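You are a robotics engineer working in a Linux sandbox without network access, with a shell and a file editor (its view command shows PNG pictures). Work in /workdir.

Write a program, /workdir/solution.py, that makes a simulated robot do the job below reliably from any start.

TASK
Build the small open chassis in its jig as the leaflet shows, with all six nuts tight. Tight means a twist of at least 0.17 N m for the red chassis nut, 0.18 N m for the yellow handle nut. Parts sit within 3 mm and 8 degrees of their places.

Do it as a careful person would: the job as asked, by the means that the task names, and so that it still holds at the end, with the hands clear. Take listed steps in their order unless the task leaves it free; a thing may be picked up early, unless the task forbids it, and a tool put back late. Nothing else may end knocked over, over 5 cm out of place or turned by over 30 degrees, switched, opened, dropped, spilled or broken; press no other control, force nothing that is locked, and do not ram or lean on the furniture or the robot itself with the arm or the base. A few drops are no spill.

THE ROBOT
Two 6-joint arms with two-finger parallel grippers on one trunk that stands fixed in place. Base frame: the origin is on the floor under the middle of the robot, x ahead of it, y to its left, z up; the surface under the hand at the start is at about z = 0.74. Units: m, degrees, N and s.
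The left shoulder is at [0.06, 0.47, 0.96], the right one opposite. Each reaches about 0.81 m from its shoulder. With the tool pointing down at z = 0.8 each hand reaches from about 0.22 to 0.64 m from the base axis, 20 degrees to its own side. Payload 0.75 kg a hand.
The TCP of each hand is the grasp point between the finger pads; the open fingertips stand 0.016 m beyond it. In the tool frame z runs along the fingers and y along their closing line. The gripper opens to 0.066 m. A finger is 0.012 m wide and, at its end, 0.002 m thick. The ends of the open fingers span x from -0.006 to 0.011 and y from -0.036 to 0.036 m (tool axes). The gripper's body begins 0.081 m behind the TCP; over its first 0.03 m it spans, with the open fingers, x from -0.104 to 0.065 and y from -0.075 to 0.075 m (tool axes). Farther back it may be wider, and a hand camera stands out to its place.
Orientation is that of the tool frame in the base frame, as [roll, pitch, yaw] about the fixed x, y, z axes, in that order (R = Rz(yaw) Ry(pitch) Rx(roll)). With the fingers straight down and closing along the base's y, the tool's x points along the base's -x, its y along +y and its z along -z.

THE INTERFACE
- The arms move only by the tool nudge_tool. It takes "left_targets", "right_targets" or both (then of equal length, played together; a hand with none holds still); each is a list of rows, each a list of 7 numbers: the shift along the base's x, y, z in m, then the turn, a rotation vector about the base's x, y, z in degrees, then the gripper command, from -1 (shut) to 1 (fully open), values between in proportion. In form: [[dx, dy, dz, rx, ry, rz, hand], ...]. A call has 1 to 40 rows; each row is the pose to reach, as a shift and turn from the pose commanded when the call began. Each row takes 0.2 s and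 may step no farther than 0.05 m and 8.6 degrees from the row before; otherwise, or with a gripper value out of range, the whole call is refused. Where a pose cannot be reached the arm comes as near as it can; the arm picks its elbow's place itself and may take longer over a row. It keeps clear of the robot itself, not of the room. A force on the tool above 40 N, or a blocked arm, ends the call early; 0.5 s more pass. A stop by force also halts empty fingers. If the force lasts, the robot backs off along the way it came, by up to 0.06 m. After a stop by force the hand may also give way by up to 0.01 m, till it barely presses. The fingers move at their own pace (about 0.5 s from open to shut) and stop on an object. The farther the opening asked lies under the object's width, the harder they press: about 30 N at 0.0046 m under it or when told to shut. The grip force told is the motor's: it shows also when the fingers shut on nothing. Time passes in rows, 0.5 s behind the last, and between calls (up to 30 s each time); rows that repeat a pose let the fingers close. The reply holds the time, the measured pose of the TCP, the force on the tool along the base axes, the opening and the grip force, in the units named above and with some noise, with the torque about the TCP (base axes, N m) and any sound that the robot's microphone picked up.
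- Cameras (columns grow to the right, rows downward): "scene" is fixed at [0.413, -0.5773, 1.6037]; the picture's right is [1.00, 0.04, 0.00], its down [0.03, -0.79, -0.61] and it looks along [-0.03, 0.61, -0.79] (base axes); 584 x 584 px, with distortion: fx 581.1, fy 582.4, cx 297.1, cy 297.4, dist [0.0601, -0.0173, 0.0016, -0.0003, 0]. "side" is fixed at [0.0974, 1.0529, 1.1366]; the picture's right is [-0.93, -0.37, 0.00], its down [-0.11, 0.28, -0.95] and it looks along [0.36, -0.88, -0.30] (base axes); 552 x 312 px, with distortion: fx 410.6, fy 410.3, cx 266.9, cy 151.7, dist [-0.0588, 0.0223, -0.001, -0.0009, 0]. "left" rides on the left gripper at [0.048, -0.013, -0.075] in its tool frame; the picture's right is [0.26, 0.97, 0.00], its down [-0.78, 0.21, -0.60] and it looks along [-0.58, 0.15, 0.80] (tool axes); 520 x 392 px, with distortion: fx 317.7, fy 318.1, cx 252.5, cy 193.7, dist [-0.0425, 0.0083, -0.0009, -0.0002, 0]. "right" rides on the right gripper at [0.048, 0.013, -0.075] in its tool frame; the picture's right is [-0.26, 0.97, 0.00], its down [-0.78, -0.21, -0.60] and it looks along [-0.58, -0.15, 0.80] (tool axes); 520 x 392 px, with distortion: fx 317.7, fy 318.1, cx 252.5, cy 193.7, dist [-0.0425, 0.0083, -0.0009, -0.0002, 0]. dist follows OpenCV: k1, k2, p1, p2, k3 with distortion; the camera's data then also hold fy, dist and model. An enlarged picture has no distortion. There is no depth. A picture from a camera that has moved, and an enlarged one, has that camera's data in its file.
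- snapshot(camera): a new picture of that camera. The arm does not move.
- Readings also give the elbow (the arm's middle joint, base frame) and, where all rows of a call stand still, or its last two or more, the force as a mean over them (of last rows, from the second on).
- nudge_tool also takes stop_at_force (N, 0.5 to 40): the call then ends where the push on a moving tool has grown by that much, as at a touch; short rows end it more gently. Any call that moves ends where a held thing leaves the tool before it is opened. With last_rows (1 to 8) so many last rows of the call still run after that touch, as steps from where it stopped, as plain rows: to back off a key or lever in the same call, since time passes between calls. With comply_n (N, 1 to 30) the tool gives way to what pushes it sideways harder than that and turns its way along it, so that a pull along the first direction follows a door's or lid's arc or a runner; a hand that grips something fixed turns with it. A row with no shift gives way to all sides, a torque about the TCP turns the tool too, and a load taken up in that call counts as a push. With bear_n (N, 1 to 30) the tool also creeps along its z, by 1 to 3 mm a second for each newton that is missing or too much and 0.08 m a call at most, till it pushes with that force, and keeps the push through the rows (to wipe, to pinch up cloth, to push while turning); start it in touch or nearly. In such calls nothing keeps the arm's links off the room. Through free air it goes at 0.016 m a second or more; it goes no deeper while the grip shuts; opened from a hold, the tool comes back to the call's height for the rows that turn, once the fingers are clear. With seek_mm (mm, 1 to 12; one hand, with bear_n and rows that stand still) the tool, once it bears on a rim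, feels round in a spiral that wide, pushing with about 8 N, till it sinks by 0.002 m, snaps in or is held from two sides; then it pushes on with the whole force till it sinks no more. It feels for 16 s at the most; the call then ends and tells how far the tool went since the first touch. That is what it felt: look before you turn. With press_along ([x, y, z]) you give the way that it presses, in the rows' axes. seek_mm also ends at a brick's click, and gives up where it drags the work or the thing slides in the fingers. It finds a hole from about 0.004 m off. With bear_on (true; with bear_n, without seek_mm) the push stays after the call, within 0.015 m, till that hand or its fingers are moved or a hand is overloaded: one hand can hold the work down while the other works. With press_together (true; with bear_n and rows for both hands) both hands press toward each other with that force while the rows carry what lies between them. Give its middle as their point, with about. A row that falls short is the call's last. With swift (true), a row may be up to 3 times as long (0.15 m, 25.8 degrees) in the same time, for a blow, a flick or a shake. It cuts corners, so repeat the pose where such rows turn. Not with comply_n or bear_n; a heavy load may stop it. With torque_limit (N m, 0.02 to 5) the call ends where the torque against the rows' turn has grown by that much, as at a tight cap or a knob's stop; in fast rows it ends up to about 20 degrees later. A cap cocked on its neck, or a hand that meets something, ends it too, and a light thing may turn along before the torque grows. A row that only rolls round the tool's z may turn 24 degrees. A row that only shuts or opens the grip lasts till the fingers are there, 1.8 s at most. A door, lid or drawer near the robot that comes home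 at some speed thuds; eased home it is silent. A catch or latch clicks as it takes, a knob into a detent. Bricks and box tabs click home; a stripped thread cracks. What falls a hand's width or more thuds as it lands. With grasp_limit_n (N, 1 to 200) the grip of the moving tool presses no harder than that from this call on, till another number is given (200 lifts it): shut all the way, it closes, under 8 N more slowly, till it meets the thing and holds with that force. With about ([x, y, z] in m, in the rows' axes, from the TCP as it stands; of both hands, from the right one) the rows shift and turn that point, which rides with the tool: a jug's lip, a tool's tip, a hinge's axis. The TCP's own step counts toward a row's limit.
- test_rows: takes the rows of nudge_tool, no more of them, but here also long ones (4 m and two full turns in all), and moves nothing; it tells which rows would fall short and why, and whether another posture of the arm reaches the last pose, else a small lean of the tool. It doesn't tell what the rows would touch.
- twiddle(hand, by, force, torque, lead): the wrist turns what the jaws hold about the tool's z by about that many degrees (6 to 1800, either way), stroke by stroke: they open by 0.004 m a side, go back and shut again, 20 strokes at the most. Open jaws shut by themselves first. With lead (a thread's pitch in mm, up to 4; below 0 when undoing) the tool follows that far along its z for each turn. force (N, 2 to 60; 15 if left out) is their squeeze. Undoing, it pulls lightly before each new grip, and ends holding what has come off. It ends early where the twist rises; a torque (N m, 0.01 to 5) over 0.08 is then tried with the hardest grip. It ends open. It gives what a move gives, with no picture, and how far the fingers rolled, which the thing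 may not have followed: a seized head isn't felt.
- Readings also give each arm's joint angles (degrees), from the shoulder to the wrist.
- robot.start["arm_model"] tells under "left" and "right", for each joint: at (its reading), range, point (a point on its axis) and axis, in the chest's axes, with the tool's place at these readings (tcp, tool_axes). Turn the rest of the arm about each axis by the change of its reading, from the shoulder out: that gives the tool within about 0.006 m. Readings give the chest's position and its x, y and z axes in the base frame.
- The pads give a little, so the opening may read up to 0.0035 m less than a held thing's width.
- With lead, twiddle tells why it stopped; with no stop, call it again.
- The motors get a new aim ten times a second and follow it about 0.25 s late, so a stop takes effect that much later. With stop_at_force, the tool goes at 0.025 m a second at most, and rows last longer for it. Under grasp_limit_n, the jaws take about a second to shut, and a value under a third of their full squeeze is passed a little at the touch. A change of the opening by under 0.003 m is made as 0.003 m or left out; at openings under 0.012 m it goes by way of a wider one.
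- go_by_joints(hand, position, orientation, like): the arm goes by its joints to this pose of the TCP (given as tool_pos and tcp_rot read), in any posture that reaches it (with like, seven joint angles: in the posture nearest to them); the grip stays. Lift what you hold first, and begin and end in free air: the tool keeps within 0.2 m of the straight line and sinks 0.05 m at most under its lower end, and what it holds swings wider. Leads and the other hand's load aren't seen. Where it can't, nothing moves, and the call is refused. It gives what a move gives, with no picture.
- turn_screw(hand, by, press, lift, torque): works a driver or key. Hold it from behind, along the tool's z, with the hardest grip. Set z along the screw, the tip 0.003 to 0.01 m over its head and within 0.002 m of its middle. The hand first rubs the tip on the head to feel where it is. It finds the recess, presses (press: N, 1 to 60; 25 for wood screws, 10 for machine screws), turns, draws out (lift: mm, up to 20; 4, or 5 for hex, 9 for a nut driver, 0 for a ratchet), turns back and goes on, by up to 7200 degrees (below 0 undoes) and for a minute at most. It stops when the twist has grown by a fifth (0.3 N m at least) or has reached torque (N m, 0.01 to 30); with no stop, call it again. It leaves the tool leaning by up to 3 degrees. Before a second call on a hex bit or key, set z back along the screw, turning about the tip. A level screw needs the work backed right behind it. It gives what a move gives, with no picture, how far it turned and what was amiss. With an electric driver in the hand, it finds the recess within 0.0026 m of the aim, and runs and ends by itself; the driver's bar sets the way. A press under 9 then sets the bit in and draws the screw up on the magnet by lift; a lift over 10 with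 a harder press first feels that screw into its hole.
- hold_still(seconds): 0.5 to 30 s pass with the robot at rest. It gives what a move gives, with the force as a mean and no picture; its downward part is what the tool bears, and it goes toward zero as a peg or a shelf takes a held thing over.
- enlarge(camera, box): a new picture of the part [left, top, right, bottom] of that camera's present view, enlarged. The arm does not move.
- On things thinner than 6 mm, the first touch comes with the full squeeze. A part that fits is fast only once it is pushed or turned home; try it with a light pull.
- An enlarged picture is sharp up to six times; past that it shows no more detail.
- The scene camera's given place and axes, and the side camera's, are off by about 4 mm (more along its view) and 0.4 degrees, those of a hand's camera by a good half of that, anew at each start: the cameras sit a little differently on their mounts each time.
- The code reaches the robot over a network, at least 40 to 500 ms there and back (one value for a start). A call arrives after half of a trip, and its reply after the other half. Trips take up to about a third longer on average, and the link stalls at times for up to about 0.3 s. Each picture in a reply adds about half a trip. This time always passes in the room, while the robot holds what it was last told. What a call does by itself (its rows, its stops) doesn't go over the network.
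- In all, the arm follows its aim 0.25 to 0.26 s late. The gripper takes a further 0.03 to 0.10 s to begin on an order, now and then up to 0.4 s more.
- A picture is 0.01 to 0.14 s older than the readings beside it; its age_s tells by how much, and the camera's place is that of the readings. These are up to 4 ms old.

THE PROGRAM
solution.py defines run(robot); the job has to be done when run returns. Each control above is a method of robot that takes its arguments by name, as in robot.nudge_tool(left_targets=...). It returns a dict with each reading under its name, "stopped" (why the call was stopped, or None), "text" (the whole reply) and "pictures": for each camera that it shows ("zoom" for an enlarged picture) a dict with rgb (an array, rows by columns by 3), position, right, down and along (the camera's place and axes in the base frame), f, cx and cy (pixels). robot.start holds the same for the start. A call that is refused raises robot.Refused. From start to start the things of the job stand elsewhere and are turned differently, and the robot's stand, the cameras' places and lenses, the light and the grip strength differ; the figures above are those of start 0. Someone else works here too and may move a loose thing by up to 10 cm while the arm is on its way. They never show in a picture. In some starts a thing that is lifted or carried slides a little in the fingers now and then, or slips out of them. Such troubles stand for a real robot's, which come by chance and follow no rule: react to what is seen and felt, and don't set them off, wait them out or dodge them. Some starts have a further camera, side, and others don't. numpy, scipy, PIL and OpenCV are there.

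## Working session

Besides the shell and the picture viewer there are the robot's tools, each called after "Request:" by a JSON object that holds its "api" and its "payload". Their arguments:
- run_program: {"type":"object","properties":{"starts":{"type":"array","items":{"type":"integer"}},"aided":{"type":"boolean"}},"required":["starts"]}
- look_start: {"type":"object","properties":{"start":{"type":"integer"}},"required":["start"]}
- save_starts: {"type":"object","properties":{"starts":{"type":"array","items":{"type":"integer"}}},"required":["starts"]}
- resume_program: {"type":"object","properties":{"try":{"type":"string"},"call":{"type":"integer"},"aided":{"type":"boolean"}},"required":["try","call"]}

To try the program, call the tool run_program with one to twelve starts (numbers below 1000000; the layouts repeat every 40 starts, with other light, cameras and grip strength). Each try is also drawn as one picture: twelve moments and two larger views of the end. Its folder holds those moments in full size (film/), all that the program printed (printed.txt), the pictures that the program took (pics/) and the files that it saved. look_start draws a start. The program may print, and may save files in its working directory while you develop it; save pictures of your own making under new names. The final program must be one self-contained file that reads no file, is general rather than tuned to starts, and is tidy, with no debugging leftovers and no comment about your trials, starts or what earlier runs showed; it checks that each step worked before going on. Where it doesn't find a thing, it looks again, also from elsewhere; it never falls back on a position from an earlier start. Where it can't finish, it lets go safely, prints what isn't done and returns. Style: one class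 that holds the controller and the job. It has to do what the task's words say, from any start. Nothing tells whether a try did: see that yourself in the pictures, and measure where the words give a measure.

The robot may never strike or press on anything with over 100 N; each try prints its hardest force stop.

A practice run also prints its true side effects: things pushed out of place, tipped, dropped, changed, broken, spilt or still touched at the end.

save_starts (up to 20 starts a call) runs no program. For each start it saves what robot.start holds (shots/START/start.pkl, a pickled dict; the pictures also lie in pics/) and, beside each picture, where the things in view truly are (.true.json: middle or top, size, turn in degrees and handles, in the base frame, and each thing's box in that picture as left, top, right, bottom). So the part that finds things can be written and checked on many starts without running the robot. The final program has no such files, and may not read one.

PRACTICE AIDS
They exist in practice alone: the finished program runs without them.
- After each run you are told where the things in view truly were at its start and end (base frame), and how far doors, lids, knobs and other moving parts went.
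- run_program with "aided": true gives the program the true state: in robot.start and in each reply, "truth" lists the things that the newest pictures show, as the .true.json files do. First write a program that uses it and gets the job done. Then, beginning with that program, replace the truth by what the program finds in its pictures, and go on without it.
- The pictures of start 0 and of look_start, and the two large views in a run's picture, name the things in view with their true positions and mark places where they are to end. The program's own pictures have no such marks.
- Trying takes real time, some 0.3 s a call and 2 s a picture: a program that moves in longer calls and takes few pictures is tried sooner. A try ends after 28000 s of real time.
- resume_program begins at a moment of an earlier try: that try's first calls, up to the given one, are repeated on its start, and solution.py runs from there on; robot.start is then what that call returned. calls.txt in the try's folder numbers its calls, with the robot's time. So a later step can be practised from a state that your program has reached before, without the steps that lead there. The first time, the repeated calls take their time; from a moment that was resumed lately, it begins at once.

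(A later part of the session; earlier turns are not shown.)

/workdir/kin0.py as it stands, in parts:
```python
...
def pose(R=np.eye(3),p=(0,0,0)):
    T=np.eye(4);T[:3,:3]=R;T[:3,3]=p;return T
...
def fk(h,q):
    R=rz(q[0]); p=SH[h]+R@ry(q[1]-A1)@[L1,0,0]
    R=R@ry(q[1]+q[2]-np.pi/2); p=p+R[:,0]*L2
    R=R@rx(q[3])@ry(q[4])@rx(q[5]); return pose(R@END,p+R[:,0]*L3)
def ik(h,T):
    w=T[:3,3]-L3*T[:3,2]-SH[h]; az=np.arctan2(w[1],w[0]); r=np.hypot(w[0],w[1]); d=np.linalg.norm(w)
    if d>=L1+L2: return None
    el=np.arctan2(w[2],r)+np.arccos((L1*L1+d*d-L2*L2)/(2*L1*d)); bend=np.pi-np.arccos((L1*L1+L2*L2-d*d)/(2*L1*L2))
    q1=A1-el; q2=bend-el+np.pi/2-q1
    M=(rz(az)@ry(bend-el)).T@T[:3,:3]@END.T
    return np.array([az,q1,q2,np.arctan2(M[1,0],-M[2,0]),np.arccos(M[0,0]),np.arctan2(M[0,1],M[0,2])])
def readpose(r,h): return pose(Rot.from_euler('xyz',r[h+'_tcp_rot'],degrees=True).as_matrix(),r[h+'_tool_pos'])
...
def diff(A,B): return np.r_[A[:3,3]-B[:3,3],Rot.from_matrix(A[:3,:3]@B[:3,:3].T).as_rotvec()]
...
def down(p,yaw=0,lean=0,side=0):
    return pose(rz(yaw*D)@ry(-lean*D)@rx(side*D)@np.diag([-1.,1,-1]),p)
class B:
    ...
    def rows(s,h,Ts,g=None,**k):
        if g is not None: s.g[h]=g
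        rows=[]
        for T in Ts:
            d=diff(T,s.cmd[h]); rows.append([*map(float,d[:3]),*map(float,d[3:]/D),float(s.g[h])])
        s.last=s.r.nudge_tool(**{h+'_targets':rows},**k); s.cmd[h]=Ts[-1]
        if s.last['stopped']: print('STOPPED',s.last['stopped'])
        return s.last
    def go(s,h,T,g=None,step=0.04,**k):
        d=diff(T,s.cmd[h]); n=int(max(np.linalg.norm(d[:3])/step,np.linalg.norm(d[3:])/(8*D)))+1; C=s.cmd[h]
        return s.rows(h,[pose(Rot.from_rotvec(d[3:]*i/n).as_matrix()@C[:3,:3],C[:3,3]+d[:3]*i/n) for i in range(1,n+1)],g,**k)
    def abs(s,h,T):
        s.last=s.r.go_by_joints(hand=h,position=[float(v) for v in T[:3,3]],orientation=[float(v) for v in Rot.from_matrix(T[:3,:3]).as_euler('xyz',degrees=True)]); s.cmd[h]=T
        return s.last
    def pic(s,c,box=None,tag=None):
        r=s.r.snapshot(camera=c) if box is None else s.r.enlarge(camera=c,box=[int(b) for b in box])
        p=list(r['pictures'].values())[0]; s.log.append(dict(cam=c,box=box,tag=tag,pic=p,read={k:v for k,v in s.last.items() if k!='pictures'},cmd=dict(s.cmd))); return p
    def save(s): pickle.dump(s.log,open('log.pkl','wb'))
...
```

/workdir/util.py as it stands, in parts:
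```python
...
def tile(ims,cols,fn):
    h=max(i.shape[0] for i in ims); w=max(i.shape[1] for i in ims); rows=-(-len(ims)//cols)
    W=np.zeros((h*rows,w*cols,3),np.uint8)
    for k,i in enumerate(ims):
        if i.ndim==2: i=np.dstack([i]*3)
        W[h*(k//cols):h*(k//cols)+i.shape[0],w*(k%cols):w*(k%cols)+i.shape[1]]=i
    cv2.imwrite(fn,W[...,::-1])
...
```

View /workdir/pics/m1.png

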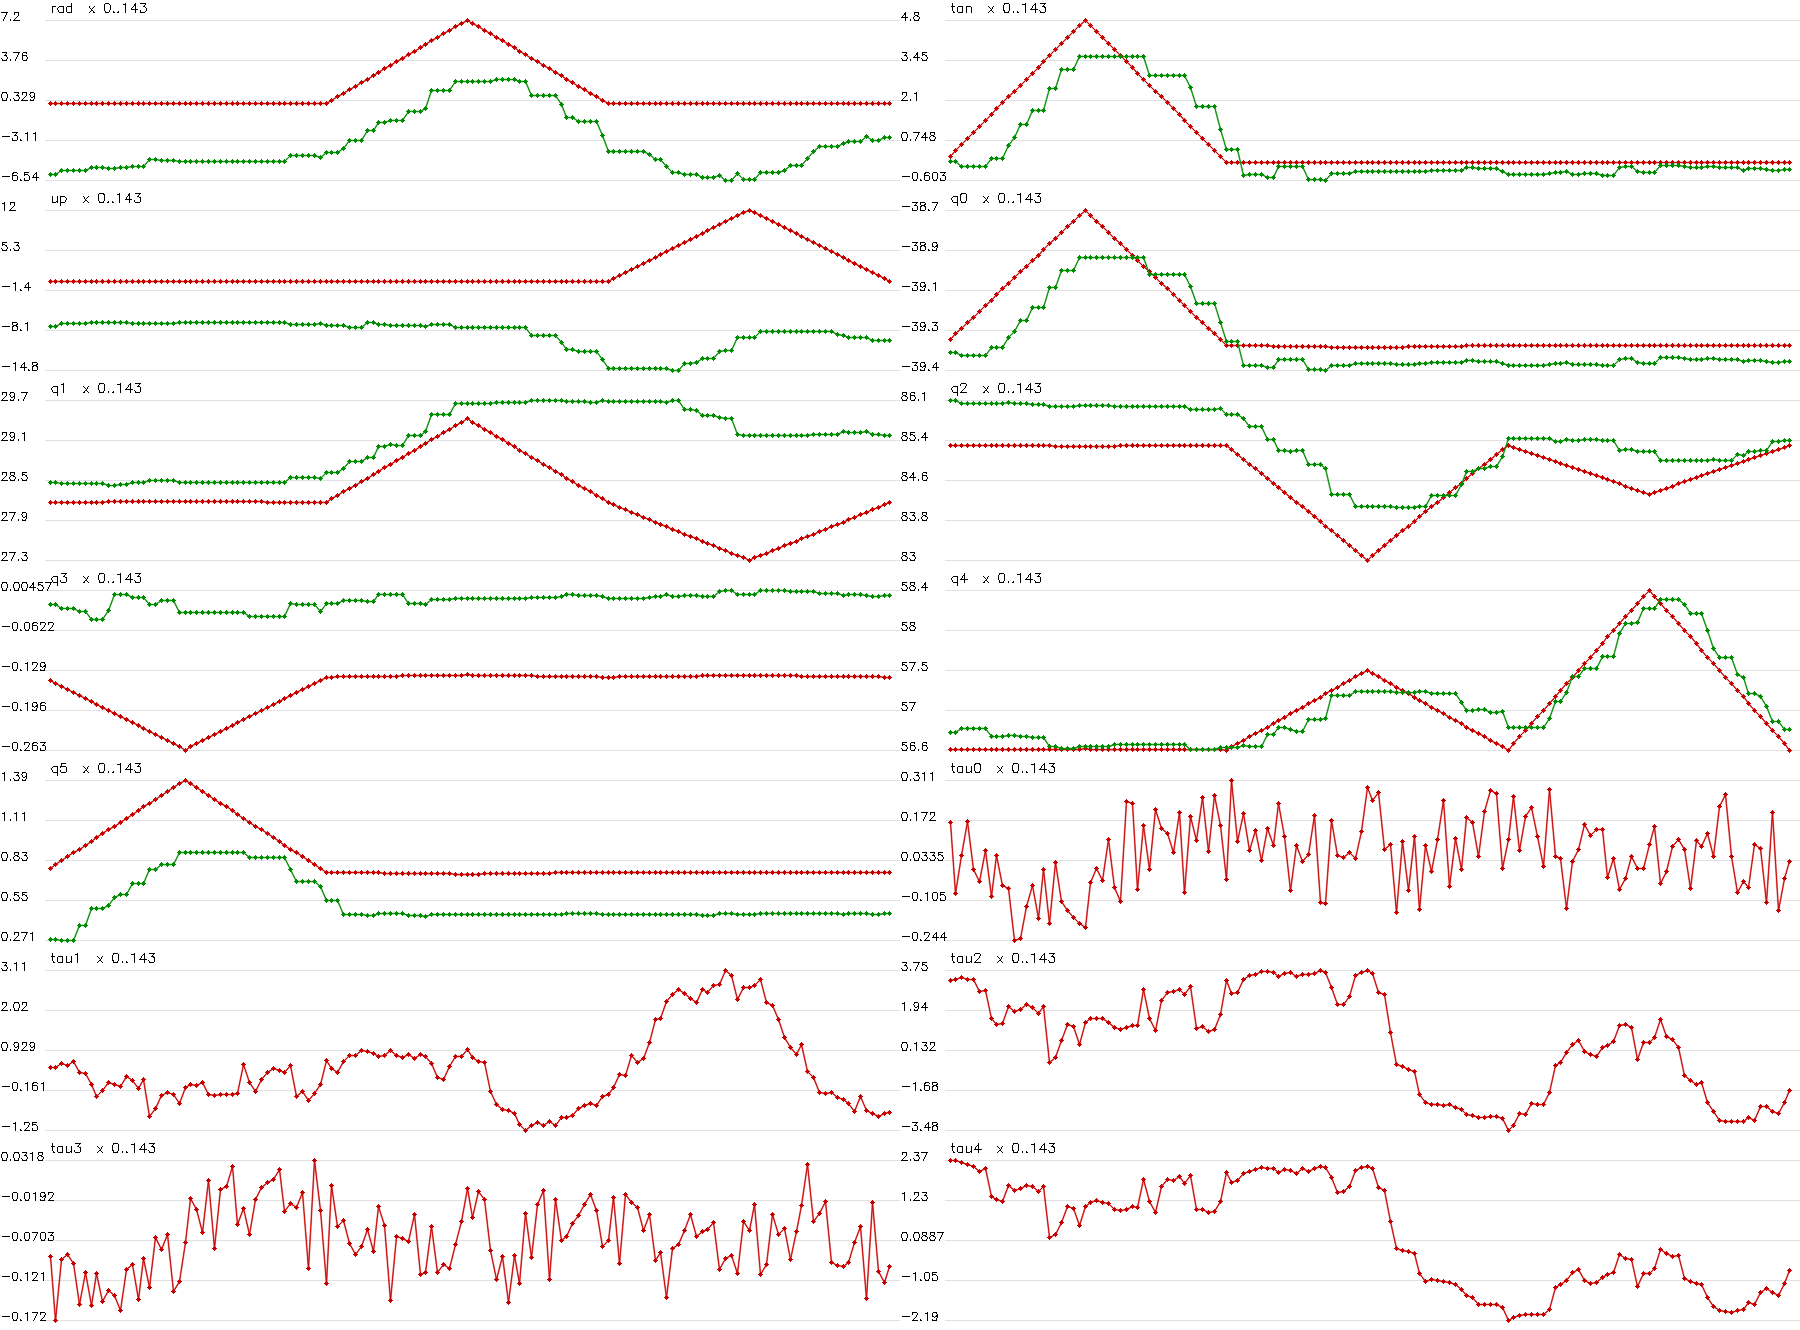

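```bash
cd /workdir; cat >> kin0.py <<'E'
def lookat(h,X,dist,az,el):
    """tool pose whose camera looks at X from dist, tool yaw az, camera elevation el (54 = tool vertical)"""
    T=down([0,0,0],az,54-el); s=1 if h=='left' else -1
    c=np.array([0.048,-0.013*s,-0.075]); a=np.array([-0.58,0.15*s,0.80])
    T[:3,3]=np.array(X)-T[:3,:3]@(c+a*dist); return T
def uv(p,X):
    X=np.array(X)-p['position']; z=X@p['along']; return np.array([p['f']*(X@p['right'])/z+p['cx'],p['f']*(X@p['down'])/z+p['cy']])
E
cat > solution.py <<'E'
import sys; sys.path.insert(0,'/workdir')
from kin0 import *
def run(robot):
    b=B(robot); h='left'
    which=0 if robot.start['left_tool_pos'][1]<0.35 else 1
    if which==0:
        b.abs('right',down([0.3,-0.25,1.0],30))
        for tag,X,az,el,d in (('jig',[0.475,0.145,0.75],-40,60,0.3),('jig',[0.475,0.145,0.75],-80,50,0.3),('jig',[0.475,0.145,0.75],0,54,0.3),('jig',[0.415,0.235,0.75],-20,60,0.17),
                         ('foot',[0.352,0.258,0.77],-30,45,0.22),('foot',[0.352,0.258,0.77],-100,35,0.22),('rail',[0.429,0.329,0.76],-80,50,0.25),('rail',[0.429,0.329,0.76],0,60,0.25),
                         ('cross',[0.55,0.542,0.78],-40,45,0.28),('cross',[0.55,0.542,0.78],60,45,0.28),('upright',[0.319,0.455,0.78],0,65,0.22),('upright',[0.319,0.455,0.78],60,45,0.22)):
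            T=lookat(h,X,d,az,el)
            try: b.abs(h,T)
            except robot.Refused as e: print(tag,e); continue
            p=b.pic(h,tag=tag); u=uv(p,X); w=130 if tag in('jig','rail','cross') else 65
            b.pic(h,[u[0]-w,u[1]-w*.75,u[0]+w,u[1]+w*.75],tag)
        h='right'
        b.abs('left',down([0.35,0.3,1.0],-30))
        for tag,X,az,el,d in (('handle',[0.379,-0.033,0.76],80,50,0.28),('handle',[0.379,-0.033,0.76],20,60,0.28),('carrier',[0.495,-0.078,0.75],80,50,0.22),('carrier',[0.495,-0.078,0.75],20,60,0.22),
                              ('red',[0.386,-0.107,0.75],50,50,0.16),('yellow',[0.5,-0.3,0.75],20,50,0.18)):
            T=lookat(h,X,d,az,el)
            try: b.abs(h,T)
            except robot.Refused as e: print(tag,e); continue
            p=b.pic(h,tag=tag); u=uv(p,X); w=130 if tag in('handle','carrier') else 65
            b.pic(h,[u[0]-w,u[1]-w*.75,u[0]+w,u[1]+w*.75],tag)
        b.save()
    else:
        rec=[]; rng=np.random.default_rng(0)
        T=down([0.48,0.12,0.86],-40,10); b.abs(h,T)
        for n in (2,4,8):
            for i in range(14):
                p=np.r_[rng.uniform(-.002,.002,2),0]; q=ik(h,pose(T[:3,:3],T[:3,3]+p))
                back=np.array([1,-3,1.5,1.5,1.5,1.5])*D; mid=np.array([.5,-.8,.8,.8,.8,.8])*D
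                r=b.rows(h,[fk(h,q+back)]*2+[fk(h,q+mid*(1-k/n)) for k in range(0,n+1)]); rec.append(('n%d'%n,p,r))
        pickle.dump(rec,open('rec.pkl','wb'))
        b.abs('right',lookat('right',[0.38,0.12,1.0],0.33,70,10))
        for yaw,g in ((70,1),(-20,1),(-20,-0.3),(-110,-0.3),(-110,-1)):
            b.abs(h,down([0.38,0.12,0.94],yaw,0)); b.go(h,b.cmd[h],g)
            b.pic('right',tag='grip'); b.pic('left',tag='own')
        b.save()
E
```

```text
(no output)
```

Request:
{"api": "run_program", "payload": {"starts": [0,1]}}

```text
start 0: the program ran to its end; ended at 56 s after 56 calls; force stops 0; side effects: none; picture: runs/007_start0/film.png
truly, at the start (base frame, m): chassis foot middle [0.298, 0.329, 0.773], turned -86.0 degrees; chassis foot middle [0.303, 0.027, 0.773], turned 134.0 degrees; chassis foot middle [0.352, 0.258, 0.773], turned -58.0 degrees; chassis foot middle [0.533, -0.024, 0.773], turned -162.0 degrees; long black rail middle [0.429, 0.329, 0.755], turned 1.0 degrees; black cross rail middle [0.496, 0.438, 0.791], turned 13.0 degrees; silver upright middle [0.319, 0.455, 0.77], turned -45.0 degrees; blue board carrier middle [0.495, -0.078, 0.748], turned 0.0 degrees; long black rail middle [0.461, 0.377, 0.755], turned 2.0 degrees; black cross rail middle [0.55, 0.542, 0.791], turned -21.0 degrees; silver upright middle [0.625, 0.405, 0.77], turned 64.0 degrees; blue board carrier middle [0.561, -0.189, 0.748], turned -16.0 degrees; orange carrying handle middle [0.379, -0.033, 0.758], turned 5.0 degrees; red chassis nut middle [0.315, -0.109, 0.747], turned -87.0 degrees; red chassis nut middle [0.641, -0.127, 0.747], turned 156.0 degrees; red chassis nut middle [0.386, -0.107, 0.747], turned 89.0 degrees
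truly, at the end (base frame, m): chassis foot middle [0.298, 0.329, 0.773], turned -86.0 degrees; chassis foot middle [0.303, 0.027, 0.773], turned 134.0 degrees; chassis foot middle [0.352, 0.258, 0.773], turned -58.0 degrees; chassis foot middle [0.533, -0.024, 0.773], turned -162.0 degrees; long black rail middle [0.429, 0.329, 0.755], turned 1.0 degrees; black cross rail middle [0.496, 0.438, 0.791], turned 13.0 degrees; silver upright middle [0.319, 0.455, 0.77], turned -45.0 degrees; blue board carrier middle [0.495, -0.078, 0.748], turned 0.0 degrees; long black rail middle [0.461, 0.377, 0.755], turned 2.0 degrees; black cross rail middle [0.55, 0.542, 0.791], turned -21.0 degrees; silver upright middle [0.625, 0.405, 0.77], turned 64.0 degrees; blue board carrier middle [0.561, -0.189, 0.748], turned -16.0 degrees; orange carrying handle middle [0.379, -0.033, 0.758], turned 5.0 degrees; red chassis nut middle [0.315, -0.109, 0.747], turned -87.0 degrees; red chassis nut middle [0.641, -0.127, 0.747], turned 156.0 degrees; red chassis nut middle [0.386, -0.107, 0.747], turned 89.0 degrees

start 1: the program ran to its end; ended at 115 s after 64 calls; force stops 0; side effects: none; picture: runs/007_start1/film.png
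truly, at the start (base frame, m): chassis foot middle [0.307, 0.385, 0.773], turned -105.0 degrees; chassis foot middle [0.318, -0.036, 0.773], turned 148.0 degrees; chassis foot middle [0.315, 0.193, 0.773], turned 136.0 degrees; chassis foot middle [0.372, 0.023, 0.773], turned -156.0 degrees; long black rail middle [0.434, 0.33, 0.755], turned -171.0 degrees; black cross rail middle [0.49, 0.46, 0.791], turned -2.0 degrees; silver upright middle [0.566, 0.591, 0.77], turned 69.0 degrees; blue board carrier middle [0.491, -0.119, 0.748], turned -2.0 degrees; long black rail middle [0.457, 0.393, 0.755], turned -174.0 degrees; black cross rail middle [0.599, 0.526, 0.791], turned 8.0 degrees; silver upright middle [0.384, 0.469, 0.77], turned -13.0 degrees; blue board carrier middle [0.366, -0.147, 0.748], turned 97.0 degrees; orange carrying handle middle [0.461, -0.031, 0.758], turned 6.0 degrees; red chassis nut middle [0.477, -0.257, 0.747], turned 15.0 degrees; red chassis nut middle [0.302, -0.222, 0.747], turned -143.0 degrees; red chassis nut middle [0.318, -0.154, 0.747], turned 100.0 degrees
truly, at the end (base frame, m): chassis foot middle [0.307, 0.385, 0.773], turned -105.0 degrees; chassis foot middle [0.318, -0.036, 0.773], turned 148.0 degrees; chassis foot middle [0.315, 0.193, 0.773], turned 136.0 degrees; chassis foot middle [0.372, 0.023, 0.773], turned -156.0 degrees; long black rail middle [0.434, 0.33, 0.755], turned -171.0 degrees; black cross rail middle [0.49, 0.46, 0.791], turned -2.0 degrees; silver upright middle [0.566, 0.591, 0.77], turned 69.0 degrees; blue board carrier middle [0.491, -0.119, 0.748], turned -2.0 degrees; long black rail middle [0.457, 0.393, 0.755], turned -174.0 degrees; black cross rail middle [0.599, 0.526, 0.791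], turned 8.0 degrees; silver upright middle [0.384, 0.469, 0.77], turned -13.0 degrees; blue board carrier middle [0.366, -0.147, 0.748], turned 97.0 degrees; orange carrying handle middle [0.461, -0.031, 0.758], turned 6.0 degrees; red chassis nut middle [0.477, -0.257, 0.747], turned 15.0 degrees; red chassis nut middle [0.302, -0.222, 0.747], turned -143.0 degrees; red chassis nut middle [0.318, -0.154, 0.747], turned 100.0 degrees
```

```bash
cd /workdir; cat > a1.py <<'E'
from util import *; from kin0 import *
np.set_printoptions(precision=2,suppress=True,linewidth=200)
R=rz(-40*D); T=down([0.48,0.12,0.86],-40,10); h='left'
rec=pickle.load(open('runs/007_start1/rec.pkl','rb'))
for tag in ('n2','n4','n8'):
    e=np.array([(np.array(r[h+'_tool_pos'])-T[:3,3]-p)@R*1e3 for t,p,r in rec if t==tag]); a=np.array([diff(readpose(r,h),T)[3:]@R/D for t,p,r in rec if t==tag]); print(tag,e.mean(0),e.std(0),a.mean(0),a.std(0))
L=pickle.load(open('runs/007_start0/log.pkl','rb'))
tile([l['pic']['rgb'] for l in L if l['box']],4,'pics/m1.png')
L=pickle.load(open('runs/007_start1/log.pkl','rb'))
tile([l['pic']['rgb'] for l in L if l['tag']=='grip']+[l['pic']['rgb'] for l in L if l['tag']=='own'][1::1][:2]+[L[-1]['pic']['rgb']],4,'pics/m2.png')
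E
python3 a1.py
```

```text
n2 [-5.86  2.32 -8.29] [0.72 0.62 0.47] [ 0.26  1.48 -0.07] [0.08 0.2  0.14]
n4 [-5.64  1.64 -8.23] [0.85 0.85 0.73] [0.22 1.36 0.02] [0.13 0.21 0.12]
n8 [-6.01  2.25 -8.42] [0.63 0.42 0.51] [ 0.21  1.43 -0.07] [0.13 0.12 0.14]
```

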